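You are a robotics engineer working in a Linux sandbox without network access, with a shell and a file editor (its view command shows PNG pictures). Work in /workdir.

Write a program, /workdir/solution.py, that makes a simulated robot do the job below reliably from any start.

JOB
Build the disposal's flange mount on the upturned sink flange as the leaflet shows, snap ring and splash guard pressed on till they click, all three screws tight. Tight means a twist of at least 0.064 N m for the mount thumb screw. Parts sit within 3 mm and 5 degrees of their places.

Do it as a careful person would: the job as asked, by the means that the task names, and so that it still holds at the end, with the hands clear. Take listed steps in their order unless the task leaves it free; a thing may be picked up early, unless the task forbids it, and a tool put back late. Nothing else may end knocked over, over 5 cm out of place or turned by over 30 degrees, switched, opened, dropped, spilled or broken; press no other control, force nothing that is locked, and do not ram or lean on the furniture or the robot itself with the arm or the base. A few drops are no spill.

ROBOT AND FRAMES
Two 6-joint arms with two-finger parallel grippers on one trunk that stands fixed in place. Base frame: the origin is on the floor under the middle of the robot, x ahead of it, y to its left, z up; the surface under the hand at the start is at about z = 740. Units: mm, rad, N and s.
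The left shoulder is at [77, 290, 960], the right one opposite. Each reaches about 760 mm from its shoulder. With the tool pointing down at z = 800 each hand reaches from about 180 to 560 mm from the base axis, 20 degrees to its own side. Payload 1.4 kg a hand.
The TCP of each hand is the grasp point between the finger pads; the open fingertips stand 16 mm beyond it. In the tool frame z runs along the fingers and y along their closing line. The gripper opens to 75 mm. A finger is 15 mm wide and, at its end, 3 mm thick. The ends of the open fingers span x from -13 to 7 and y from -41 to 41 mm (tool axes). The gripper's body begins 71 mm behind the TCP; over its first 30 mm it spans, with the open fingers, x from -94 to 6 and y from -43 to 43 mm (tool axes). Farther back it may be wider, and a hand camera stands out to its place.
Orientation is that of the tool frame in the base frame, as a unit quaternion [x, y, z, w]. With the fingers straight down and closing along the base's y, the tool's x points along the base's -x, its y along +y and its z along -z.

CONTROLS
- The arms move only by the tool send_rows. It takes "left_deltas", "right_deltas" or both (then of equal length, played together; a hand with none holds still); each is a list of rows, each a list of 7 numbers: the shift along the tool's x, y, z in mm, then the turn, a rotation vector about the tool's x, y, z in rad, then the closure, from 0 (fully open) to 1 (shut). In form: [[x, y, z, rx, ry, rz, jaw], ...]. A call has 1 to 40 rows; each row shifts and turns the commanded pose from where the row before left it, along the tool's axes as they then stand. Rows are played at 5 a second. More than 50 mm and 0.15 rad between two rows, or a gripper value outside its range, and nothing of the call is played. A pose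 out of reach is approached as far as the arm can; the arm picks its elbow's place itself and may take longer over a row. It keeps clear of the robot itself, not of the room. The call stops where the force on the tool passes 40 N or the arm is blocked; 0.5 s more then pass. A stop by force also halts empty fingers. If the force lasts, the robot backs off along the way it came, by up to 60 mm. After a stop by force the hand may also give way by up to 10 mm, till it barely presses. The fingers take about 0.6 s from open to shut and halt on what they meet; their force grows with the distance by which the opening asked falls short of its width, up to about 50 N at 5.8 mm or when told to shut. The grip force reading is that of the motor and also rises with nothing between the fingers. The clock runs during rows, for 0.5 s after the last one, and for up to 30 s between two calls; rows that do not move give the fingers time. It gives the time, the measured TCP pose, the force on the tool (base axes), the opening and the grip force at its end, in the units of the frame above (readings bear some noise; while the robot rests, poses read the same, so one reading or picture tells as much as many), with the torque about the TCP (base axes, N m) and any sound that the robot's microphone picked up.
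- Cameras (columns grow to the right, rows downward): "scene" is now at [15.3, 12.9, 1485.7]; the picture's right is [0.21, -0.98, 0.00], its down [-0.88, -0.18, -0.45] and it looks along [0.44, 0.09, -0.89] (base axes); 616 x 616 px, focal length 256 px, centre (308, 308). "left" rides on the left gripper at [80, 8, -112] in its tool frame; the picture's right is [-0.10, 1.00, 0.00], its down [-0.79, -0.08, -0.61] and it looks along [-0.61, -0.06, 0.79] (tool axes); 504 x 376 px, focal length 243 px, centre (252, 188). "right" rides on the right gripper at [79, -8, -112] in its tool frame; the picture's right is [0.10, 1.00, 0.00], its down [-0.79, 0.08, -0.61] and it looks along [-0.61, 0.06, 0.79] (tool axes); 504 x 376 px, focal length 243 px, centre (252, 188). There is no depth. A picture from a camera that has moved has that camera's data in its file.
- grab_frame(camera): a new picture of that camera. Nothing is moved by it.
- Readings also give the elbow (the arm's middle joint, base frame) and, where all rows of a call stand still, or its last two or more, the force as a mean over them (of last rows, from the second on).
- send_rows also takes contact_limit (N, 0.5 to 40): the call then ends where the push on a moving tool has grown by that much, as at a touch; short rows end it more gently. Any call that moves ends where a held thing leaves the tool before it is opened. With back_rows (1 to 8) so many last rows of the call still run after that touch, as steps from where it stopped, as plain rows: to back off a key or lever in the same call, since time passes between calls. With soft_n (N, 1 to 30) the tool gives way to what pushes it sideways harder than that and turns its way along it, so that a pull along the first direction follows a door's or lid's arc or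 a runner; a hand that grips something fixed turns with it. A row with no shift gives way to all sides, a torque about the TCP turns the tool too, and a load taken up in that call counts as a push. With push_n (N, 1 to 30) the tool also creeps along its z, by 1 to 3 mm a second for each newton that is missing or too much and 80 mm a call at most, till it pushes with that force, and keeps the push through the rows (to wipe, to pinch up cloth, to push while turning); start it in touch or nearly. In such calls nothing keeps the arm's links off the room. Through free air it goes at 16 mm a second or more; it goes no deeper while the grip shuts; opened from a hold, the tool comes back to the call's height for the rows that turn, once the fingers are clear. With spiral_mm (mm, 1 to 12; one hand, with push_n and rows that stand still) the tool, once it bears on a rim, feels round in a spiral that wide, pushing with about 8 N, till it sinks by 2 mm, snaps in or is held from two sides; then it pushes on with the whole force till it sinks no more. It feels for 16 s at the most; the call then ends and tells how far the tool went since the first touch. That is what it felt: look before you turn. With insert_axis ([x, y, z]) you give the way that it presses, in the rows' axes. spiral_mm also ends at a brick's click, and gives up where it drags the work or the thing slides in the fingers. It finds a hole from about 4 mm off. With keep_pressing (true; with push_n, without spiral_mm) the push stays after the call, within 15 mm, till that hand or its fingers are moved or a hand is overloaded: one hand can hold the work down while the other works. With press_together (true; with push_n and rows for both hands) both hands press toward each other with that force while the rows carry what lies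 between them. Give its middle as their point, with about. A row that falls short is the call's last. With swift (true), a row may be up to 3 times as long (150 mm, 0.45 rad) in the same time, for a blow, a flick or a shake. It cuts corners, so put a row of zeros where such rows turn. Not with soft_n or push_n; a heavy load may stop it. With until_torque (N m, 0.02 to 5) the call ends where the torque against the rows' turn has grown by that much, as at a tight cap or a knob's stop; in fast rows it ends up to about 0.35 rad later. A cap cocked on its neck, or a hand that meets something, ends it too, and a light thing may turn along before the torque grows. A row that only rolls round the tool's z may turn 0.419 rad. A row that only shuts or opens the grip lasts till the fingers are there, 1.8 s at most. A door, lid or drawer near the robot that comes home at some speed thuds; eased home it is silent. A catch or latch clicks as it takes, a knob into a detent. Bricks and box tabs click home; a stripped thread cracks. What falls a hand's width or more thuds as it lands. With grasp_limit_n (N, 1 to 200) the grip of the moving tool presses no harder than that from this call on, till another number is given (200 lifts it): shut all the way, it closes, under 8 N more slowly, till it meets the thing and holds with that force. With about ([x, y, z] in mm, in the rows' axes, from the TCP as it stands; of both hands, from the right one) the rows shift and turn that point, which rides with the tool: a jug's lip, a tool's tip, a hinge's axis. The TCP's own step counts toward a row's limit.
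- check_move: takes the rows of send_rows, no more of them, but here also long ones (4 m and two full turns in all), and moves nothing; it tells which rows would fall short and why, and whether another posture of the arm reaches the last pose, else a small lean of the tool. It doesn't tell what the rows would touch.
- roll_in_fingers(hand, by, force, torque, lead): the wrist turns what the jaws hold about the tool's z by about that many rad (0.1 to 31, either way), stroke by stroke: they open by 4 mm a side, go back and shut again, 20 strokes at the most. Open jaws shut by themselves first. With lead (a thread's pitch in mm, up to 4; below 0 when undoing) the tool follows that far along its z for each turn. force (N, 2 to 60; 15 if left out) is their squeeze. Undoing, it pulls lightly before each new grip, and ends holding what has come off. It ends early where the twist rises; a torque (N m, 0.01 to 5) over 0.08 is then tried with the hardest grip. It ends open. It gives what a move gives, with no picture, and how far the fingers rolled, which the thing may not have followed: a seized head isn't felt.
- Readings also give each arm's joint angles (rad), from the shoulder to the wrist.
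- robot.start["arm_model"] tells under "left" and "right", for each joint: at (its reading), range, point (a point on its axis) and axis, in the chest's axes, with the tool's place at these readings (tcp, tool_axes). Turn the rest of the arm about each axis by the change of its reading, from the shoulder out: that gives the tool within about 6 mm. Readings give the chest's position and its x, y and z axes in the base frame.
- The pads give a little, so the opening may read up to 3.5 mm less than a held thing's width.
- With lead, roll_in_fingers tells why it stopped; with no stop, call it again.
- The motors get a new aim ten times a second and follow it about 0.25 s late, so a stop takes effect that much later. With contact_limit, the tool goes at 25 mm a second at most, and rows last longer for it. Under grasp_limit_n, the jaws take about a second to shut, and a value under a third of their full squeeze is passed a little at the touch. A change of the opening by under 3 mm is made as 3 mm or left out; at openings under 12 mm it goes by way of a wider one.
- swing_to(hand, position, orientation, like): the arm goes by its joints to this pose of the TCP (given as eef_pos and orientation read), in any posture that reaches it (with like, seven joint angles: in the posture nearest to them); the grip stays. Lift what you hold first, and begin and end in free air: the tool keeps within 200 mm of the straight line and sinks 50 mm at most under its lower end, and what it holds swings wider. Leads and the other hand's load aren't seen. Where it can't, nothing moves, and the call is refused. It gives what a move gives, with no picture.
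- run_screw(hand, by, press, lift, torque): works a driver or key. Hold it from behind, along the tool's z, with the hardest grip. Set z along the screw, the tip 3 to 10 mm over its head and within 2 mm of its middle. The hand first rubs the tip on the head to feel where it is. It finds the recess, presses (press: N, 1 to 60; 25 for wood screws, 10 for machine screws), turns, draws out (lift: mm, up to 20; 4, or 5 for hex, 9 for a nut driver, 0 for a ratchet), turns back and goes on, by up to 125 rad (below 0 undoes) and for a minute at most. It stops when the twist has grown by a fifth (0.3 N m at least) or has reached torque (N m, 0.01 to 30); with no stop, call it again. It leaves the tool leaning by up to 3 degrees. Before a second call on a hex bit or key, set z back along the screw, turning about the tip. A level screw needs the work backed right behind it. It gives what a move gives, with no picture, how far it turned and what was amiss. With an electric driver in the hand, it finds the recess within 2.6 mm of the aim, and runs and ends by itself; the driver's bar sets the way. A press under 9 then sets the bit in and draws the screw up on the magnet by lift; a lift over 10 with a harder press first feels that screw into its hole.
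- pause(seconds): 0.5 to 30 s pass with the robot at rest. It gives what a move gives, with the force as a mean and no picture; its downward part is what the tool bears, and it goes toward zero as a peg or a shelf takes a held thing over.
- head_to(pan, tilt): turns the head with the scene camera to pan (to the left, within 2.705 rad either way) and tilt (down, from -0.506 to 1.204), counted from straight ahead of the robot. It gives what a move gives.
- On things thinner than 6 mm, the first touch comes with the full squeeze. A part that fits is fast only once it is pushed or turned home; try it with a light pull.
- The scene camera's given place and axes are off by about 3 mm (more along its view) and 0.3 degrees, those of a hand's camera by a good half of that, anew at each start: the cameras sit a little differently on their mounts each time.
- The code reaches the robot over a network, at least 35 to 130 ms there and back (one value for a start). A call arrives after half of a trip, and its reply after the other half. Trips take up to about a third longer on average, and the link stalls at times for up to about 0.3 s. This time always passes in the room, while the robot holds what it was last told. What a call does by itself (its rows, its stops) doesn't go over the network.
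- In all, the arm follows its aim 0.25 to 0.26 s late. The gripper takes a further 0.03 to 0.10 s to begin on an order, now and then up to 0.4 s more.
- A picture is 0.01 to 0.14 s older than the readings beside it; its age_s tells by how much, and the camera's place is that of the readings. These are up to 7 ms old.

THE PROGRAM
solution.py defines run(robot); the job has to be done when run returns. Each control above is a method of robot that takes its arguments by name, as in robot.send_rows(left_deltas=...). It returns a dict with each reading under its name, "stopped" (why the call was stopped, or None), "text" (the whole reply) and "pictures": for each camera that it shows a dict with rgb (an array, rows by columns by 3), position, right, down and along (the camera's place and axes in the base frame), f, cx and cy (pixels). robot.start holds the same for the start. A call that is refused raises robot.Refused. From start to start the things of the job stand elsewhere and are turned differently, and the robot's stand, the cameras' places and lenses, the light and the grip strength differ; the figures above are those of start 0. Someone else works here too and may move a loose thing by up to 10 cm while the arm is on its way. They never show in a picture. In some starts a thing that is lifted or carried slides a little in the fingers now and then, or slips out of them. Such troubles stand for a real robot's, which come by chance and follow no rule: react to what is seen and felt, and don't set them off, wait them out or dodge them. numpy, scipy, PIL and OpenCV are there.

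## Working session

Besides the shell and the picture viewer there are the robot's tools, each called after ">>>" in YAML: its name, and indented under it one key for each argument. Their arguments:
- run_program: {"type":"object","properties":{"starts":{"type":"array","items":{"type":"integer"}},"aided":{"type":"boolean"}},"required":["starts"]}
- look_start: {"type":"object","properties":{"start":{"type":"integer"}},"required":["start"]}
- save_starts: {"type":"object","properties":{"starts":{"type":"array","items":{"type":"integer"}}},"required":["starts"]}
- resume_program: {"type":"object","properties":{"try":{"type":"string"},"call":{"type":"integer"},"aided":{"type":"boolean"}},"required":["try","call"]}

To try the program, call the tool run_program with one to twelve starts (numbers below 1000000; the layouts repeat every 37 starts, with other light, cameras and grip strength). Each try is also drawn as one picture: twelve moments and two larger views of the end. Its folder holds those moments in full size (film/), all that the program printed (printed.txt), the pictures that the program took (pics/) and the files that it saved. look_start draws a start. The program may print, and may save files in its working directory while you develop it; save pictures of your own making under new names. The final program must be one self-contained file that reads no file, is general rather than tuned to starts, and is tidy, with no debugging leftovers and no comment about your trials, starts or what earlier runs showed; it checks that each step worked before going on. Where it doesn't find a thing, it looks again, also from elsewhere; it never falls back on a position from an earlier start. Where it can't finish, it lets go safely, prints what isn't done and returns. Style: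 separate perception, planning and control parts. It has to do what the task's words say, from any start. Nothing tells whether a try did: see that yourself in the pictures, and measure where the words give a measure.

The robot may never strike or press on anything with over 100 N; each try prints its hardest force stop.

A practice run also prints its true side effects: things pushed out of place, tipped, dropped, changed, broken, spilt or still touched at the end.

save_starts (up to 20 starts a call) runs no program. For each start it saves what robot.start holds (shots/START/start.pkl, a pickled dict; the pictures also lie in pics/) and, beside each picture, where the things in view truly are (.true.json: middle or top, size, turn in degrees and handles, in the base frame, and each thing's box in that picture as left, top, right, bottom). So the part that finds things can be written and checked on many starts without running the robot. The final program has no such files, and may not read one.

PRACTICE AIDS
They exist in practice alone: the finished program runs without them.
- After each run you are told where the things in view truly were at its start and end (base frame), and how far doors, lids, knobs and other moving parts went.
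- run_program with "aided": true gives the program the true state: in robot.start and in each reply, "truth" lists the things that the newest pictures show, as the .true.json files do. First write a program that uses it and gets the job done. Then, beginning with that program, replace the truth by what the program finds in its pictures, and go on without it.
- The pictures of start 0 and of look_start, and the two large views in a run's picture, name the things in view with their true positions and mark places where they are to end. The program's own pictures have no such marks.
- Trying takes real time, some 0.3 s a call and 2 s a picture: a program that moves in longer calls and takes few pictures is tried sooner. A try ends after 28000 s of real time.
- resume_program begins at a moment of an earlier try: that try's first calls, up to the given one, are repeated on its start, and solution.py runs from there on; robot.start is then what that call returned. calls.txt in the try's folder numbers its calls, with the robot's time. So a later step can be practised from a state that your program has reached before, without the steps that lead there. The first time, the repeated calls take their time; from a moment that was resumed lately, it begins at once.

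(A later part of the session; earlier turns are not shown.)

```bash
cd /workdir; cat src/a_geometry.py src/b_shapes.py src/c_view.py
```

```text
"""Builds the disposal's flange mount on the upturned sink flange.

Units are mm, rad and N. A pose is a 4 x 4 matrix. The parts of this file:
geometry, perception, planning, control, and the job itself.
"""
import itertools
import math
from dataclasses import dataclass
from typing import Optional, Sequence

import cv2
import numpy as np
from scipy.spatial.transform import Rotation

# ======================================================================
# Geometry
# ======================================================================

TABLE = 740.0
UP = np.array([0.0, 0.0, 1.0])
DEG = math.pi / 180


def rotation(vector):
    return cv2.Rodrigues(np.array(vector, float))[0]


def rotation_vector(matrix):
    return Rotation.from_matrix(matrix[:3, :3]).as_rotvec()


def pose(matrix=np.eye(3), place=(0, 0, 0)):
    result = np.eye(4)
    result[:3, :3], result[:3, 3] = matrix[:3, :3], place
    return result


def shift(x, y, z):
    return pose(place=(x, y, z))


def turn(x=0.0, y=0.0, z=0.0):
    return pose(rotation((x, y, z)))


def level(x, y, z, yaw):
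    return pose(rotation((0, 0, yaw)), (x, y, z))


def inverse(frame):
    return pose(frame[:3, :3].T, -frame[:3, :3].T @ frame[:3, 3])


def apply(frame, points):
    return np.asarray(points, float) @ frame[:3, :3].T + frame[:3, 3]


def nudged(frame, step):
    """The frame, shifted by step[:3] and turned about its origin by step[3:]."""
    return pose(rotation(step[3:]) @ frame[:3, :3], frame[:3, 3] + step[:3])


def offset(frame, origin):
    """The step that nudges origin to frame."""
    return np.r_[frame[:3, 3] - origin[:3, 3], rotation_vector(frame[:3, :3] @ origin[:3, :3].T)]


def yaw_of(frame):
    return math.atan2(frame[1, 0] - frame[0, 1], frame[0, 0] + frame[1, 1])


def laid(frame, height):
    """The frame, made level at a height."""
    return level(*frame[:2, 3], height, yaw_of(frame))


def tilt_of(frame):
    return math.acos(min(1.0, abs(frame[2, 2])))


def wrap(angle, period=2 * math.pi):
    return (angle + period / 2) % period - period / 2


def norm(vector):
    return float(np.linalg.norm(vector))


DOWN = turn(y=math.pi)


# ======================================================================
# Perception: what the things look like
# ======================================================================

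# How an edge differs from its outside, in brightness, warmth and greenness.
ANY, BRIGHT, DARK = (0, 0, 0), (1, 0, 0), (-1, 0, 0)
WARM, COOL, NOT_GREEN, BLACK = (0, 1, 0), (0, -1, 0), (0, 0, -1), (-0.8, 0, -0.6)
# An edge counts always, where its wall faces the camera, or where it faces away.
ALWAYS, FRONT, BACK = 0, 1, -1


class Shape:
    """Points on a thing's edges, and the solid rings that may hide them.

    Key edges belong to the marks that tell how the thing is turned; folds counts the turns that look alike.
    """

    def __init__(self, folds=0):
        self.rows, self.posts, self.solids, self.tabs = np.zeros((0, 14)), [], [], []
        self.folds, self.mark, self.skin = folds, None, None

    def _add(self, points, tangents, normals, look, side, key):
        tail = np.tile([*look, side, key], (len(points), 1))
        self.rows = np.vstack([self.rows, np.hstack([points, tangents, normals, tail])])

    def circle(self, radius, z, look, side=ALWAYS, centre=(0, 0), hole=False, key=False):
        count = max(12, int(round(radius)) * 2)
        angle = np.arange(count) * 2 * math.pi / count
        out = np.c_[np.cos(angle), np.sin(angle), 0 * angle]
        self._add(radius * out + [*centre, z], np.cross(UP, out), -out if hole else out, look, side, key)

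    def line(self, start, end, normal, look, side=ALWAYS, count=5, key=False):
        start, end = np.array(start, float), np.array(end, float)
        share = (np.arange(count)[:, None] + 1) / (count + 1)
        ones = np.ones((count, 1))
        self._add(start + share * (end - start), ones * (end - start) / norm(end - start),
                  ones * normal, look, side, key)

    def square(self, half, z, look, side, count=20):
        for out in (-1, 1):
            self.line((out * half, -half, z), (out * half, half, z), (out, 0, 0), look, side, count)
            self.line((-half, out * half, z), (half, out * half, z), (0, out, 0), look, side, count)

    def wall(self, radius, bottom, top, look, **options):
        """The outline of a round wall: its foot in front and its top behind."""
        self.circle(radius, bottom, look, FRONT, **options)
        self.circle(radius, top, look, BACK, **options)

    def post(self, radius, bottom, top, look, centre=(0, 0), count=5, key=False):
        """An upright cylinder, whose side edges depend on the viewpoint."""
        self.posts.append((np.array(centre, float), radius, bottom, top, look, count, key))

    def solid(self, inner, outer, bottom, top, centre=(0, 0)):
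        self.solids.append((np.array(centre, float), inner, outer, bottom, top))

    def colour(self, radius, z, low, high):
        """A circle on the thing's face, and the bounds of the brightness, warmth and greenness there."""
        angle = np.arange(36) * 10 * DEG
        self.skin = np.c_[radius * np.cos(angle), radius * np.sin(angle), z + 0 * angle], low, high

    def hides(self, points, eye, slack=0.3, count=None):
        hidden, ray = np.zeros(len(points), bool), eye - points
        rise = np.where(np.abs(ray[:, 2]) < 1e-6, 1e-6, ray[:, 2])
        for centre, inner, outer, bottom, top in self.solids[:count]:
            a, b = (bottom + slack - points[:, 2]) / rise, (top - slack - points[:, 2]) / rise
            enter, leave = np.maximum(np.minimum(a, b), 0), np.minimum(np.maximum(a, b), 1)
            start, run = points[:, :2] - centre, ray[:, :2]
            closest = np.clip(-(start * run).sum(1) / ((run * run).sum(1) + 1e-9), enter, leave)
            near, first, last = (np.hypot(*(start + run * t[:, None]).T) for t in (closest, enter, leave))
            hidden |= (leave > enter) & (near < outer - slack) & (np.maximum(first, last) > inner + slack)
        return hidden

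    def gap(self, points):
        """The least distance of these points from the thing."""
        least = math.inf
        for centre, inner, outer, bottom, top in self.solids + self.tabs:
            radius, z = np.hypot(*(points[:, :2] - centre).T), points[:, 2]
            least = min(least, np.hypot(radius - radius.clip(inner, outer), z - z.clip(bottom, top)).min())
        return least

    def edges(self, eye):
        """The rows of the edge points that can be seen from eye."""
        sides = Shape()
        for centre, radius, bottom, top, look, count, key in self.posts:
            towards = eye[:2] - centre
            if norm(towards) > 3 * radius:
                for sign in (-1, 1):
                    angle = math.atan2(towards[1], towards[0]) + sign * math.acos(radius / norm(towards))
                    out = np.array([math.cos(angle), math.sin(angle)])
                    foot = centre + radius * out
                    sides.line((*foot, bottom), (*foot, top), (*out, 0), look, count=count, key=key)
        rows = np.vstack([self.rows, sides.rows])
        facing = ((eye - rows[:, :3]) * rows[:, 6:9]).sum(1)
        return rows[(rows[:, 12] * facing >= 0) & ~self.hides(rows[:, :3], eye)]


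NECK_RADIUS, NECK_BORE, NECK_TOP = 42.0, 39.0, 74.0
LUG_RING, LUG_TOP = 56.7, 16.0
LUG_ANGLES = np.array([90, 210, 330]) * DEG
SCREW_LENGTH, HEAD_FOOT, SEATED_SCREW = 50.5, 42.0, 41.5
GREY = (0.42, -0.1, -0.04), (1.0, 0.13, 0.09)


def board_shape():
    shape = Shape(folds=4)
    shape.square(100, 30, WARM, BACK)
    shape.square(100, 0, WARM, FRONT, count=10)
    shape.square(82, 32, COOL, BACK)
    shape.square(82, 30, COOL, FRONT)
    shape.circle(NECK_BORE, NECK_TOP, BRIGHT, hole=True, key=True)
    shape.solid(NECK_BORE, NECK_RADIUS, 30, NECK_TOP)
    shape.solid(-1, 100, 0, 30)
    return shape


def tabbed_ring_shape(inner, outer, half_width, tab_inner, tab_outer, height, look, colours):
    """A flat ring with an upright tab on its x axis."""
    shape, thickness, middle = Shape(folds=1), 2.8, (tab_inner + tab_outer) / 2
    shape.wall(outer, 0, thickness, look)
    shape.wall(inner, 0, thickness, look, hole=True)
    shape.solid(inner, outer, 0, thickness)
    section = [(middle, z) for z in np.arange(4, height - 0.5, 1.0)]
    for sign in (-1, 1):
        y, out = sign * half_width, (0, sign, 0)
        shape.line((middle, y, thickness), (middle, y, height), out, look, count=4, key=True)
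        if tab_inner > outer:
            shape.line((outer, y, 0), (tab_outer, y, 0), out, look, FRONT, key=True)
            shape.line((outer, y, thickness), (tab_inner, y, thickness), out, look, BACK, key=True)
            section += [(r, 1.5) for r in np.linspace(outer + 3, middle, 5)]
    shape.line((tab_outer, -half_width, height), (tab_outer, half_width, height), (1, 0, 0), look, BACK, key=True)
    shape.line((tab_inner, -half_width, height), (tab_inner, half_width, height), (-1, 0, 0), look, BACK, key=True)
    shape.tabs.append((np.array([middle, 0]), -1, half_width, 0, height))
    shape.mark = np.array(section), 0.0, half_width / middle
    shape.colour((inner + outer) / 2, thickness, *colours)
    return shape


def backup_ring_shape():
    shape = Shape()
    shape.circle(68.5, 12.5, ANY)
    shape.circle(64.8, 12.5, ANY, FRONT, hole=True)
    shape.circle(64.8, 2.5, ANY, FRONT, hole=True)
    shape.wall(42.9, 0.3, 2.5, ANY, hole=True)
    shape.solid(42.9, 68.5, 0, 2.5)
    shape.solid(64.8, 68.5, 0, 12.5)
    shape.colour(50, 2.5, *GREY)
    return shape


def mounting_ring_shape():
    shape, foot, top = Shape(folds=3), 0.9, LUG_TOP - 0.9
    centres = LUG_RING * np.c_[np.cos(LUG_ANGLES), np.sin(LUG_ANGLES)]
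    for radius, hole in ((50.6, False), (42.5, True)):
        shape.wall(radius, foot, top, WARM, hole=hole)
        shape.circle(radius, top, BRIGHT, FRONT, hole=hole)
    shape.solid(42.5, 50.6, 0, top)
    for centre in centres:
        shape.wall(7, foot, top, WARM, centre=centre, key=True)
        shape.circle(7, top, BRIGHT, FRONT, centre, key=True)
        shape.circle(3.2, top - 1, BRIGHT, centre=centre, hole=True, key=True)
        shape.post(7, 0, top, WARM, centre, count=3, key=True)
        shape.solid(4.2, 7, 0, top, centre)
    places = shape.rows[:, :2]
    off_wall = np.linalg.norm(places, axis=1) > 51.1
    off_lugs = np.linalg.norm(places[:, None] - centres, axis=2).min(1) > 7.5
    shape.rows = shape.rows[np.where(shape.rows[:, 13] > 0, off_wall, off_lugs)]
    section = [(r, z) for r in (53, 55, 58, 60) for z in (top, 10, 5)]
    shape.mark = np.array(section), LUG_ANGLES[0], 6 / LUG_RING
    shape.colour(46.5, top, (0.4, 0.07, 0.025), (1.0, 0.4, 0.15))
    return shape


def guard_shape():
    shape = Shape(folds=8)
    shape.wall(42.5, 8, 11.2, BLACK)
    shape.circle(38.2, 21, BLACK, BACK)
    shape.circle(38.2, 21, BRIGHT, FRONT)
    shape.circle(33, 21, BRIGHT, FRONT, hole=True)
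    shape.circle(33, 3.5, DARK, FRONT, hole=True)
    shape.wall(5.4, 0, 3.5, ANY, hole=True)
    shape.solid(33, 38.2, 0, 21)
    shape.solid(33, 42.5, 8, 11.2)
    shape.solid(5.4, 33, 0, 3.5)
    shape.colour(20, 3.5, (0.15, -0.1, -0.07), (0.54, 0.14, 0.04))
    return shape


def screw_shape(sleeve=False):
    shape = Shape()
    shape.circle(9.7, SCREW_LENGTH, ANY)
    shape.circle(9.7, HEAD_FOOT, ANY, FRONT)
    shape.post(9.7, HEAD_FOOT, SCREW_LENGTH, ANY, count=3)
    shape.post(2.8, 17, HEAD_FOOT, ANY, count=7)
    shape.circle(5, 17, ANY)
    shape.solid(-1, 9.7, HEAD_FOOT, SCREW_LENGTH)
    shape.solid(-1, 2.8, 0, SCREW_LENGTH)
    shape.solid(-1, 5, 15, 17)
    if sleeve:
        shape.post(7.3, -3, 15, BLACK)
        shape.wall(7.3, -3, 15, BLACK)
    else:
        shape.post(2.8, 0, 15, ANY, count=6)
        shape.circle(2.5, 0, ANY, FRONT)
    shape.colour(5, SCREW_LENGTH, *GREY)
    return shape


BOARD, BACKUP_RING, MOUNTING_RING, GUARD = board_shape(), backup_ring_shape(), mounting_ring_shape(), guard_shape()
GASKET = tabbed_ring_shape(42.0, 60.1, 8.1, 72.6, 75.8, 16, WARM, ((0.45, 0.17, -0.2), (1.0, 0.5, -0.05)))
SNAP_RING = tabbed_ring_shape(42.55, 47, 7.2, 45, 48.3, 14.5, BLACK, ((0.15, -0.13, -0.07), (0.85, 0.12, 0.12)))
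SCREW, SCREW_IN_SLEEVE = screw_shape(), screw_shape(sleeve=True)


def finger_shape(opening):
    shape = Shape()
    for sign in (-1, 1):
        def at(x, y, z):
            return x, sign * (opening / 2 + y), z
        shape.line(at(6.6, 2.08, 14), at(6.4, 6.21, -8), (0, sign, 0), DARK, count=12)
        shape.line(at(6.6, 7.34, -14), at(6.6, 20.35, -45), (0, sign, 0), DARK, count=12)
        shape.line(at(-16.3, -0.28, 0), at(-44, 1.67, -30), (0, -sign, 0), DARK, count=12)
        shape.line(at(4.6, 0.3, 16.4), at(4.6, 2.2, 16.4), (0.8, 0, 0.6), DARK, count=3)
    return shape


# ======================================================================
# Perception: pictures and edge fits
# ======================================================================

# The left hand's outline in its own picture, with the jaws open and shut.
HAND_OPEN = np.array([(188, 160), (165, 190), (95, 252), (82, 274), (130, 345), (150, 376), (370, 376),
                      (410, 335), (446, 276), (412, 230), (340, 175), (317, 149), (313, 165), (328, 262),
                      (258, 268), (258, 300), (194, 300), (194, 175)], float)
HAND_SHUT = np.array([(250, 155), (238, 182), (188, 245), (148, 278), (130, 345), (150, 376), (385, 376),
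                      (398, 335), (385, 290), (312, 238), (264, 182), (253, 155), (250, 170), (252, 262),
                      (252, 268), (252, 300), (252, 300), (252, 170)], float)


class View:
    """A hand camera's picture with the camera's pose."""

    def __init__(self, picture, camera, side, opening):
        self.camera, self.focal = camera, picture["f"]
        self.middle = np.array([picture["cx"], picture["cy"]], float)
        image = cv2.GaussianBlur(picture["rgb"].astype(np.float32), (0, 0), 0.6)
        red, green, blue = cv2.split(image)
        total = red + green + blue + 30
        self.channels = np.dstack([np.sqrt(total / 765), (red - blue) / total,
                                   (1.5 * green - 0.75 * (red + blue)) / total])
        self.size = np.array(image.shape[1::-1])
        outline = HAND_SHUT + (HAND_OPEN - HAND_SHUT) * opening / 75
        if side == "right":
            outline = outline * [-1, 1] + [self.size[0], 0]
        hand = cv2.fillPoly(np.zeros(image.shape[:2], np.uint8), [outline.round().astype(np.int32)], 1)
        self.blocked = cv2.dilate(hand, cv2.getStructuringElement(cv2.MORPH_ELLIPSE, (11, 11))) > 0
        self.blocked[:3] = self.blocked[-3:] = self.blocked[:, :3] = self.blocked[:, -3:] = True

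    @property
    def eye(self):
        return self.camera[:3, 3]

    def project(self, points):
        local = (points - self.eye) @ self.camera[:3, :3]
        depth = np.where(local[..., 2:] > 10, local[..., 2:], 1e-3)
        return local[..., :2] / depth * self.focal + self.middle

    def ground(self, pixels, height):
        """Where the rays through these pixels meet a level; far away where they do not."""
        rays = np.concatenate([(pixels - self.middle) / self.focal, np.ones_like(pixels[..., :1])], -1)
        rays = rays @ self.camera[:3, :3].T
        return self.eye + rays * (height - self.eye[2]) / np.minimum(rays[..., 2:], -1e-3)

    def shows(self, pixels):
        index = np.clip(pixels, 0, self.size - 1).astype(int)
        return ~self.blocked[index[..., 1], index[..., 0]]

    def sample(self, pixels):
        return cv2.remap(self.channels, np.clip(pixels - 0.5, -9, 999).astype(np.float32), None,
                         cv2.INTER_CUBIC, borderMode=cv2.BORDER_REPLICATE)

    def sees(self, points, others=()):
        """Which points are hidden neither by the hand nor by the others, given as shapes with their poses."""
        seen = self.shows(self.project(points))
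        for other, place in others:
            back = inverse(place)
            seen &= ~other.hides(apply(back, points), apply(back, self.eye), slack=-1.0)
        return seen

    def expect(self, shape, frame, others=(), clip=True):
        """The edge points in view: their rows, pixels and outward directions."""
        rows = shape.edges(apply(inverse(frame), self.eye))
        if clip:
            rows = rows[self.sees(apply(frame, rows[:, :3]), others)]
        points = apply(frame, rows[:, :3])
        pixels = self.project(points)
        along = self.project(points + 0.1 * rows[:, 3:6] @ frame[:3, :3].T) - pixels
        outside = self.project(points + 0.1 * rows[:, 6:9] @ frame[:3, :3].T) - pixels
        out = along[:, ::-1] * [1, -1] / (np.linalg.norm(along, axis=1, keepdims=True) + 1e-12)
        return rows, pixels, out * np.where((out * outside).sum(1, keepdims=True) < 0, -1, 1)

    def find_edges(self, looks, pixels, out, spread):
        """For each point, the distance to the likeliest edge across it, and a weight."""
        if not len(pixels):
            return np.zeros(0), np.zeros(0)
        reach = math.ceil(2.5 * spread) + 1.5
        steps = np.arange(-reach, reach + 0.1, 0.5)
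        grid = pixels[:, None] + steps[None, :, None] * out[:, None]
        beside = (out[:, ::-1] * [1, -1])[:, None]
        profile = sum(self.sample(grid + k * beside) for k in (-1, 0, 1)) / 3
        change = profile[:, :-2] - profile[:, 2:]
        edge = np.where(looks.any(1)[:, None], (change * looks[:, None]).sum(2), np.linalg.norm(change, axis=2))
        before, here, after, steps = edge[:, :-2], edge[:, 1:-1], edge[:, 2:], steps[2:-2]
        peak = (here >= before) & (here > after) & (here > 0.01)
        merit = np.where(peak, np.sqrt(np.abs(here)) * np.exp(-0.5 * (steps / spread) ** 2), 0)
        best = (np.arange(len(pixels)), merit.argmax(1))
        bend = np.minimum(before[best] - 2 * here[best] + after[best], -1e-9)
        distance = steps[best[1]] + np.clip(0.25 * (before[best] - after[best]) / bend, -0.5, 0.5)
        return distance, np.where(merit[best] > 0, np.minimum(1, here[best] / 0.035), 0)

    def sensitivity(self, points, out, origin):
        """How the points move across their edges as their thing is nudged."""
        local = (points - self.eye) @ self.camera[:3, :3]
        gain = np.c_[out, -(out * local[:, :2]).sum(1) / local[:, 2]] * self.focal / local[:, 2:]
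        gain = gain @ self.camera[:3, :3].T
        return np.c_[gain, np.cross(points - origin, gain)]


class Fit:
    """A fitted pose, its information matrix, and the shares of its edges and key edges that the picture bears out."""

    def __init__(self, view, shape, frame, information, agrees, keys):
        self.view, self.shape, self.frame, self.information = view, shape, frame, information
        self.support = agrees.mean() if len(agrees) else 0.0
        self.keyed = agrees[keys].sum() / max(12, keys.sum())
        self.share = len(agrees) / max(1, len(shape.edges(apply(inverse(frame), view.eye))))
        self.merit = self.support * min(1.0, 1.3 * self.share) ** 0.5

    def colour(self, others=(), percentile=50):
        """The face's brightness at this percentile, with its middling warmth and greenness."""
        points = apply(self.frame, self.shape.skin[0])
        points = points[self.view.sees(points, others)]
        if not len(points):
            return np.full(3, -9.0)
        samples = self.view.sample(self.view.project(points)[None])[0]
        return np.r_[np.percentile(samples[:, 0], percentile), np.median(samples[:, 1:], 0)]

    def has_colour(self, others=()):
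        colour, (_, low, high) = self.colour(others), self.shape.skin
        return bool(np.all((low <= colour) & (colour <= high)))


def fit_shape(view, shape, frame, leeway, spreads=(4, 2.5, 1.5, 1, 1), others=(), prior=None, pivot=None, keys=True):
    """Fits a shape to the picture's edges.

    Leeway is the spread of the three shifts and three turns away from the prior pose, along and about
    the axes of the pivot. Without keys, the marks that depend on the thing's turn are left out.
    """
    prior = frame if prior is None else prior
    pivot = shift(*prior[:3, 3]) if pivot is None else pivot
    axes, lever = pivot[:3, :3].T, pivot[:3, 3] - prior[:3, 3]
    motion = np.block([[axes, axes @ np.cross(np.eye(3), lever).T], [0 * axes, axes]])
    stiffness = motion.T @ np.diag(1 / np.array(leeway, float) ** 2) @ motion
    for spread in spreads:
        rows, pixels, out = view.expect(shape, frame, others)
        used = (rows[:, 13] == 0) | keys
        rows, pixels, out = rows[used], pixels[used], out[used]
        distance, strength = view.find_edges(rows[:, 9:12], pixels, out, spread)
        target = pixels + distance[:, None] * out
        scale = max(0.35, 0.35 * spread)
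        for _ in range(3):
            points = apply(frame, rows[:, :3])
            miss = ((target - view.project(points)) * out).sum(1)
            weight = strength / (1 + (miss / scale) ** 2) / (2 * scale) ** 2
            slope = view.sensitivity(points, out, frame[:3, 3])
            information = slope.T @ (slope * weight[:, None])
            pull = slope.T @ (weight * miss) + stiffness @ offset(prior, frame)
            frame = nudged(frame, np.linalg.solve(information + stiffness, pull))
    return Fit(view, shape, frame, information, (strength > 0.3) * np.exp(-0.5 * (miss / 0.7) ** 2), rows[:, 13] > 0)
```

```bash
cd /workdir; cat src/g_arm.py src/h_plan.py
```

```text
# ======================================================================
# Planning: the arm's model
# ======================================================================

def twist(axis, point, angle):
    matrix = rotation(axis * angle)
    return pose(matrix, point - matrix @ point)


class Kinematics:
    """One arm as its motors read it: a turret, three joints in a plane, and a wrist."""

    def __init__(self, model, chest):
        self.moving = [i for i, axis in enumerate(model["axis"]) if norm(axis) > 0.5]
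        self.rest, self.limits, points, axes = (np.array(model[k], float)[self.moving]
                                                for k in ("at", "range", "point", "axis"))
        self.points, self.axes = points + chest, axes / np.linalg.norm(axes, axis=1, keepdims=True)
        self.tool = pose(Rotation.from_matrix(np.array(model["tool_axes"]).T).as_matrix(),
                         np.array(model["tcp"]) + chest)
        self.base = self.points[0]
        along = np.linalg.lstsq(np.c_[self.axes[4], -self.axes[5]], self.points[5] - self.points[4], rcond=None)[0]
        wrist = self.points[4] + along[0] * self.axes[4]
        self.wrist = apply(inverse(self.tool), wrist)
        self.ahead = np.cross(self.axes[1], UP)
        chain = np.diff([*self.points[:4], wrist], axis=0)
        self.links = chain @ self.ahead + 1j * chain[:, 2]

    def forward(self, joints):
        """The tool's pose, and a point on each joint's axis with that axis."""
        frame, points, axes = np.eye(4), [], []
        for point, axis, angle in zip(self.points, self.axes, joints - self.rest):
            points.append(apply(frame, point))
            axes.append(frame[:3, :3] @ axis)
            frame = frame @ twist(axis, point, angle)
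        return frame @ self.tool, np.array(points), np.array(axes)

    def solve(self, target):
        """The joint angles for a pose with the elbow up, or None beyond the arm's length."""
        wrist = apply(target, self.wrist) - self.base
        heading = math.atan2(wrist[1], wrist[0])
        ahead = np.array([math.cos(heading), math.sin(heading), 0])
        pointing, resting = target[:3, 2], self.tool[:3, 2]
        pitch = -np.angle(complex(pointing @ ahead, pointing[2]) / complex(resting @ self.ahead, resting[2]))
        span = complex(wrist @ ahead, wrist[2]) - self.links[0] - self.links[3] * np.exp(-1j * pitch)
        upper, fore, length = abs(self.links[1]), abs(self.links[2]), abs(span)
        if not 30 < length < upper + fore - 0.01:
            return None
        raised = np.angle(span) + math.acos((upper ** 2 + length ** 2 - fore ** 2) / (2 * upper * length))
        shoulder = -wrap(raised - np.angle(self.links[1]))
        elbow = -wrap(np.angle((span - upper * np.exp(1j * raised)) / self.links[2])) - shoulder
        turret = wrap(heading - math.atan2(self.ahead[1], self.ahead[0])) * self.axes[0, 2]
        left = rotation(self.axes[1] * -pitch) @ rotation(self.axes[0] * -turret) @ target[:3, :3]
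        swing = math.atan2(np.cross(resting, left[:, 2]) @ self.axes[4], resting @ left[:, 2])
        roll = rotation_vector(rotation(self.axes[4] * -swing) @ left @ self.tool[:3, :3].T) @ self.axes[5]
        joints = self.rest + [turret, shoulder, elbow, pitch - shoulder - elbow, swing, roll]
        joints[5] = wrap(joints[5])
        return joints

    def margin(self, joints):
        """How far the joints are from their limits and the elbow from being straight."""
        if joints is None:
            return -1.0
        return min((joints - self.limits[:, 0]).min(), (self.limits[:, 1] - joints).min(), joints[2] - 0.3)


class Calibration:
    """Learns where the tool truly is from pictures of the board, which lies level on the table.

    Unknown are the joints' zeros, the wrist's sag, the shoulder's pose, the camera's mount and the board's place.
    """

    SPREAD = np.array([0.005, 0.02, 0.02, 0.05, 0.05, 0.025, 0.007, 0.007,
                       3, 3, 5, 0.008, 0.012, 0.002, 0.6, 0.6, 0.8, 0.002, 0.002, 0.002])
    EXPECTED = np.array([0, 0.018, -0.01, 0, 0, 0, 0.011, 0.019, 0, 0, 0, 0, -0.012, 0, 0, 0, 0, 0, 0, 0])
    SLACK = np.array([0.0033, 0.0005, 0, 0.0002, 0.0008, 0.0008])
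    NOISE = np.diag(np.array([0.8, 0.8, 1.2, 0.003, 0.003, 0.003]) ** 2)

    def __init__(self, kinematics, mount):
        self.kinematics, self.mount = kinematics, mount
        self.forget()

    def forget(self):
        self.values, self.sightings, self.board, self.misfit = self.EXPECTED.copy(), [], None, 0.0

    def _model(self, joints, way):
        tool, points, axes = self.kinematics.forward(joints)
        weight = np.cross(apply(tool, (-35, 0, -100)) - points[3:5], (0, 0, -0.01))
        load = (weight * axes[3:5]).sum(1)
        angles = self.values[:6] - self.SLACK * way
        angles[3:5] += self.values[6:8] * load
        error = shift(*self.values[8:11]) @ twist(self.values[11:14], points[0], 1.0)
        for axis, point, angle in zip(axes, points, angles):
            error = error @ twist(axis, point, angle)
        return error @ tool, points, axes, load

    def tool(self, joints, way=0.0):
        """The tool's true pose; way tells, from -1 to 1, in which direction each motor last pulled."""
        return self._model(joints, way)[0]

    def camera(self, tool):
        return tool @ nudged(self.mount, self.values[14:20])

    def joints_for(self, target, way=0.0, passes=3):
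        """The joint angles that truly bring the tool to a pose, or None."""
        joints = self.kinematics.solve(target)
        for _ in range(passes):
            if joints is None:
                return None
            joints = self.kinematics.solve(
                self.kinematics.forward(joints)[0] @ inverse(self.tool(joints, way)) @ target)
        return joints

    def learn(self, joints, way, fit):
        """Takes in a fit of the board, seen at these joint angles."""
        covariance = 3 * np.linalg.inv(fit.information + 1e-4 * np.eye(6)) + self.NOISE
        if self.board is None:
            self.board = level(*fit.frame[:2, 3], TABLE, yaw_of(fit.frame))
        self.sightings.append((joints, way, inverse(fit.view.camera) @ fit.frame, np.linalg.inv(covariance)))
        for robust in (False, False, True, True):
            self._improve(robust)

    def agree_with(self, other):
        """Shifts this arm's idea of the table to the other arm's, unless the board was moved in between."""
        gap = other.board[:3, 3] - self.board[:3, 3]
        if norm(gap) < 45:
            self.values[8:11] += gap
            self.board = shift(*gap) @ self.board

    def _improve(self, robust):
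        count = len(self.values)
        normal = np.diag(np.r_[1 / self.SPREAD ** 2, 1e-6, 1e-6, 1e-6])
        pull = np.r_[(self.EXPECTED - self.values) / self.SPREAD ** 2, 0, 0, 0]
        self.misfit = norm((self.EXPECTED - self.values) / self.SPREAD) ** 2
        for joints, way, seen, weight in self.sightings:
            tool, points, axes, load = self._model(joints, way)
            camera = self.camera(tool)
            frame = camera @ seen
            miss, place, slope = offset(frame, self.board), frame[:3, 3], np.zeros((6, count + 3))
            slope[:, :6] = np.c_[np.cross(axes, place - points), axes].T
            slope[:, 6:8] = slope[:, 3:5] * load
            for first, basis, pivot in ((8, np.eye(3), points[0]), (14, tool[:3, :3].T, camera[:3, 3])):
                slope[:3, first:first + 3] = basis.T
                slope[:, first + 3:first + 6] = np.c_[np.cross(basis, place - pivot), basis].T
            slope[[0, 1, 5], [count, count + 1, count + 2]] = -1
            self.misfit += miss @ weight @ miss
            if robust:
                weight = weight / (1 + miss @ weight @ miss / 20)
            normal += slope.T @ weight @ slope
            pull -= slope.T @ weight @ miss
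        step = np.linalg.solve(normal, pull)
        self.values = self.values + step[:count]
        self.board = nudged(self.board, np.r_[step[count:count + 2], 0, 0, 0, step[-1]])


# ======================================================================
# Planning: grasps, viewpoints and paths
# ======================================================================

TIP = np.array([4.6, 0, 16.0])
PASSING = 900.0
ROUND = range(0, 360, 15)


def attitude(yaw, lean):
    """The tool pointing down, its camera side turned by yaw from the robot and its wrist leaning to that side."""
    return turn(z=yaw) @ DOWN @ turn(y=-lean)


def tips_at(point, yaw, lean, x=TIP[0]):
    return shift(*point) @ attitude(yaw, lean) @ shift(-x, 0, -TIP[2])


def viewpoint(point, yaw, lean, distance):
    """A tool pose from which the hand's camera sees a point just short of the fingertips."""
    facing = attitude(yaw, lean)
    place = point - apply(facing, [80 - distance * math.sin(20 * DEG), 0, distance * math.cos(20 * DEG) - 112])
    return pose(facing, (*place[:2], max(place[2], TABLE + 135)))


def hand_points(opening):
    """Points on the outline of the fingers, the gripper's body and the camera, in the tool frame."""
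    points = [(104, y, -108) for y in (-15, 15)]
    points += [(x, y, -71) for x in (7, -27, -60, -94) for y in (-67, -33, 0, 33, 67)]
    for z, thickness in ((16, 2), (12, 2.5), (8, 3.2), (0, 4.7), (-10, 6.6), (-20, 10), (-32, 15), (-45, 20)):
        back = min(2.6, 0.95 * z - 14)
        points += [(x, sign * (opening / 2 + y), z) for sign in (-1, 1)
                   for x, y in ((6.6, 0), (6.6, thickness), (back / 2 + 3.3, thickness / 2), (back, 1))]
    return np.array(points, float)


@dataclass
class Pinch:
    """A way to hold a ring's wall, or at radius 0 a screw's head, with the fingertips at a height on the part."""

    radius: float
    azimuths: Sequence[int]
    tips: float
    opening: float
    widths: tuple

    def grasps(self, lean):
        """The tool's poses on the part."""
        return [turn(z=azimuth * DEG) @ tips_at((self.radius, 0, self.tips), flip * math.pi / 2, lean,
                                                1 + 8 * max(0.0, lean))
                for azimuth in self.azimuths for flip in (-1, 1)]

    def holds(self, opening):
        return self.widths[0] <= opening <= self.widths[1]


@dataclass(eq=False)
class Part:
    """A loose part. Heights are those of its underside over the table.

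    It lies about so high and tilted by so much. On the board it starts on at its entry, is let go at its
    lowest, and comes to rest at its seat. The spare pinch only serves to turn it where it lies.
    """

    name: str
    shape: Shape
    weight: float
    lying: float
    sway: float
    entry: float
    lowest: float
    seat: float
    pinch: Pinch
    spare: Optional[Pinch] = None

    @property
    def resting_shape(self):
        return SCREW_IN_SLEEVE if self.shape is SCREW else self.shape

    def leeway(self, spread, keys=False):
        turning = keys and self.shape in (GASKET, MOUNTING_RING)
        return [spread, spread, 6, self.sway, self.sway, 0.06 if turning else 0.001]

    def yaws(self):
        """The yaws that it may have on the board, each with a cost if it is not as the leaflet shows."""
        step = 360 // self.shape.folds if self.shape.folds else ROUND.step
        return [(yaw * DEG, 0 if yaw % step == 0 else 10 + abs(wrap(yaw, step)) / 100) for yaw in ROUND]


BETWEEN_LUGS = [lug + gap for lug in (90, 210, 330) for gap in (30, 45, 60, 75, 90)]
FIBER_GASKET = Part("fiber gasket", GASKET, 0.3, 11, 0.08, 74, 35, 34, Pinch(74.3, [0], 5, 22, (0.7, 6)),
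                    Pinch(51, ROUND[3:-2], -0.5, 34, (13, 21)))
BACKUP = Part("backup ring", BACKUP_RING, 1.6, 4, 0.03, 74, 39, 37, Pinch(66.6, ROUND, 4.5, 22, (0.7, 6)))
MOUNTING = Part("mounting ring", MOUNTING_RING, 2.1, 4, 0.03, 74, 69, 40, Pinch(46.6, BETWEEN_LUGS, 7, 26, (4, 11)))
SNAP = Part("snap ring", SNAP_RING, 0.2, 10, 0.12, 74, 69, 58, Pinch(46.6, [0], 7, 22, (0.7, 6)),
            Pinch(44.8, ROUND[3:-2], -0.5, 22, (1.5, 7)))
THUMB_SCREW = Part("thumb screw", SCREW, 0.3, 7, 0.02, 56, 47, 47.5, Pinch(0, ROUND[:12], 39.5, 34, (15, 23)))
SPLASH_GUARD = Part("splash guard", GUARD, 0.5, 4, 0.03, 74, 68, 68, Pinch(35.6, ROUND, 13.5, 22, (1.5, 8)))
PARTS = FIBER_GASKET, BACKUP, MOUNTING, SNAP, THUMB_SCREW, SPLASH_GUARD


class Arm:
    """Tells how well one arm can take a pose.

    Cupboards may hang beside the work, so the wrist keeps within a span that is about as wide as the trays lie.
    """

    def __init__(self, kinematics, calibration):
        self.kinematics, self.calibration, self.body = kinematics, calibration, Shape()
        self.span, self.clearance = 345.0, 9.0
        self.body.solid(-1, 9000, 0, 878, (158 - 9000, 0))
        self.body.solid(-1, 60, 0, 1060, kinematics.base[:2])

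    def work_over(self, trays):
        if len(trays):
            self.span = max(self.span, np.percentile(trays[:, 1] * np.sign(self.kinematics.base[1]), 99) + 20)

    def heading(self, point):
        return math.atan2(*(point[:2] - self.kinematics.base[:2])[::-1])

    def distance(self, point):
        return norm(point[:2] - self.kinematics.base[:2])

    def strain(self, tool, opening=0.0, obstacles=(), room=3.0):
        """0 for an easy pose, up to about 2 near the arm's limits, and infinite for one that it cannot take."""
        joints = self.calibration.joints_for(tool, passes=1)
        margin, points = self.kinematics.margin(joints), hand_points(opening)
        outside = abs(apply(tool, self.kinematics.wrist)[1]) - self.span
        if margin < 0.06 or outside > 40:
            return math.inf
        body = self.body.gap(apply(self.kinematics.forward(joints)[0], points)) - self.clearance
        gap = min((shape.gap(apply(inverse(frame) @ tool, points)) for shape, frame in obstacles), default=99)
        if body < 0 or gap < room:
            return math.inf
        return sum(max(0.0, cost) for cost in (1.2 - 3 * margin, 2 - body / 8, 0.6 - 0.1 * (gap - room), outside / 15))

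    def within_reach(self, tool):
        """The pose, or else the nearest one toward the middle of the arm's range; None if there is none."""
        heading = self.heading(tool[:3, 3])
        easy = self.kinematics.base[:2] + 330 * np.array([math.cos(heading), math.sin(heading)])
        way = np.array([max(easy[0], 350), np.clip(easy[1], -220, 220)]) - tool[:2, 3]
        poses = (shift(*share * way, 0) @ tool for share in np.linspace(0, 1, 2 + int(norm(way) / 15)))
        return next((frame for frame in poses if self.strain(frame, 30) < 1.1), None)


class Transfer:
    """Plans how one arm takes a part from where it lies to one of its goals, which are given with their costs."""

    LEANS = (0, 0), (10, 0.1), (20, 0.5), (-10, 0.8), (27, 1.2), (35, 2.5)

    def __init__(self, arm, part, around_start, around_goal):
        self.arm, self.part, self.around_start, self.around_goal = arm, part, around_start, around_goal
        self.known = {}

    def _strain(self, tool, lift, opening, obstacles):
        key = (lift, opening, *np.round(tool[:3].ravel() * 100).astype(int))
            self.known[key] = self.arm.strain(tool, opening, obstacles)
            if self.known[key] < math.inf:
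                self.known[key] += self.arm.strain(shift(0, 0, lift) @ tool, opening)

    def _taking(self, tool, pinch):
        return self._strain(tool, 60, pinch.opening, self.around_start)

    def _easiest(self, pinch, start, goals, giving):
        best = math.inf, None
        for lean, lean_cost in self.LEANS:
            for grasp in pinch.grasps(lean * DEG) if lean_cost < best[0] else ():
                taking = lean_cost + self._taking(start @ grasp, pinch)
                for goal, goal_cost in goals:
                    if taking + goal_cost < best[0]:
                        cost = taking + goal_cost + giving(goal @ grasp)
                        best = min(best, (cost, grasp), key=lambda option: option[0])
        return best

    def direct(self, start, goals):
        """The least cost, and its grasp."""
        pinch = self.part.pinch
        return self._easiest(pinch, start, goals,
                             lambda tool: self._strain(tool, 40, 14 + pinch.widths[1], self.around_goal))

    def plan(self, start, goals, may_turn):
        """The cost, the pinch and the grasp; and the pose in which to lay the part down first, if that is easier."""
        cost, grasp = self.direct(start, goals)
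        best = cost, self.part.pinch, grasp, None
        for pinch, extra in ((self.part.pinch, 1.5), (self.part.spare, 4)) if may_turn and self.part.spare else ():
            for angle in ROUND[1:]:
                turned = start @ turn(z=angle * DEG)
                onward = extra + abs(wrap(angle, 360)) / 1000 + self.direct(turned, goals[:1])[0]
                if onward < best[0]:
                    cost, grasp = self._easiest(pinch, start, [(turned, onward)],
                                                lambda tool: self._taking(tool, pinch))
                    best = min(best, (cost, pinch, grasp, turned), key=lambda option: option[0])
        return best


def plan_drag(arms, board, trays):
    """The pull toward the robot after which both arms work best on the board.

    The board keeps off the trays, and comes hardly nearer than they lie, so that it stays on the table.
    """
    def covered(frame):
        local = apply(inverse(frame), np.c_[trays, np.full(len(trays), TABLE)])
        return (np.abs(local[:, :2]).max(1) < 108).sum()

    def cost(pull):
        near, far = sorted(arm.distance(board[:3, 3] + pull) for arm in arms)
        return max(0, near - 440) + 0.7 * max(0, far - 510) + 0.1 * norm(pull) + 12 * pull.any()

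    front = apply(board, [(x, y, 0) for x in (-100, 100) for y in (-100, 100)])[:, 0].min()
    room = min(board[0, 3] - 380, front - np.percentile(trays[:, 0], 1) + 30) if len(trays) else 0
    pulls = [np.zeros(3)]
    for angle in np.arange(-30, 31, 10) * DEG:
        for length in range(20, 111, 5):
            pull = -length * np.array([math.cos(angle), math.sin(angle), 0])
            if -pull[0] > room or covered(shift(*pull) @ board) > covered(board) + 3:
                break
            pulls.append(pull)
    return min(pulls, key=cost)


def plan_hold(arm, board, pull, tips, obstacles):
    """The pinch of the neck's wall, relative to the board, by which the arm can best pull the board; or None."""
    ahead = (math.atan2(pull[1], pull[0]) - yaw_of(board)) / DEG

    def cost(option):
        tool = board @ option[0]
        return option[1] * DEG + arm.strain(tool, 22, obstacles) + arm.strain(shift(0, 0, 40) @ tool) \
            + arm.strain(shift(*pull) @ tool, 22)

    best = min(((grasp, abs(side) + lean) for side in range(-60, 61, 15) for lean in (0, 10, 20)
                for grasp in Pinch(40.5, [ahead + side], tips, 22, (2, 8)).grasps(lean * DEG)), key=cost)
    return best[0] if cost(best) < math.inf else None


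def plan_presses(arm, board, ear):
    """Poses, the best first, in which the open fingertips straddle the neck as near its middle as they can."""
    def straddle(azimuth, distance, z):
        return board @ turn(z=azimuth) @ tips_at((distance, 0, z), 0, 0, 6.6)

    def cost(azimuth):
        tool = straddle(azimuth, 19, 59)
        if min(abs(wrap(azimuth + side * 61 * DEG - ear)) for side in (-1, 1)) < 24 * DEG:
            return math.inf
        return arm.strain(tool, 75) + arm.strain(shift(0, 0, 50) @ tool, 75) + arm.distance(tool[:3, 3]) / 100

    options, chosen = sorted((cost(azimuth), azimuth) for azimuth in np.array(ROUND) * DEG), []
    for value, azimuth in options:
        if value < math.inf and all(abs(wrap(azimuth - other)) > 40 * DEG for other in chosen):
            chosen.append(azimuth)
    return [inverse(board) @ straddle(azimuth, 19, 0) for azimuth in chosen]


def over_head(head, yaw, lean):
    """The tool's pose that has a screw's head between the fingertips."""
    return tips_at(head, yaw, lean, 8 * lean)


def plan_stroke(arm, head, obstacles):
    """The tool's lean, and its yaws over the longest clockwise turn that it can give a screw's head."""
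    best = 0, []
    for lean in (0, 8 * DEG, 14 * DEG):
        run = []
        for yaw in arm.heading(head) + np.arange(104, -105, -8) * DEG:
            tool = over_head(head, yaw, lean)
            fits = arm.strain(tool, 34, obstacles) + arm.strain(shift(0, 0, 30) @ tool) < math.inf
            run = run + [yaw] if fits else []
            best = max(best, (lean, run), key=lambda option: len(option[1]))
        if len(best[1]) >= 20:
            break
    return best


def plan_nudge(arms, board, opening):
    """The arm, lug and tool pose on the board at which the closing jaws take a screw's head to its place."""
    def cost(option):
        arm, _, grasp = option
        tool = board @ grasp
        return arm.strain(tool, opening) + arm.strain(shift(0, 0, 30) @ tool) + arm.distance(tool[:3, 3]) / 300

    options = [(arm, lug, turn(z=lug) @ over_head((LUG_RING, 0, SEATED_SCREW + THUMB_SCREW.pinch.tips), yaw, 0))
               for arm in arms for lug in LUG_ANGLES for yaw in (0, math.pi)]
    best = min(options, key=cost)
    return best if cost(best) < math.inf else None
```

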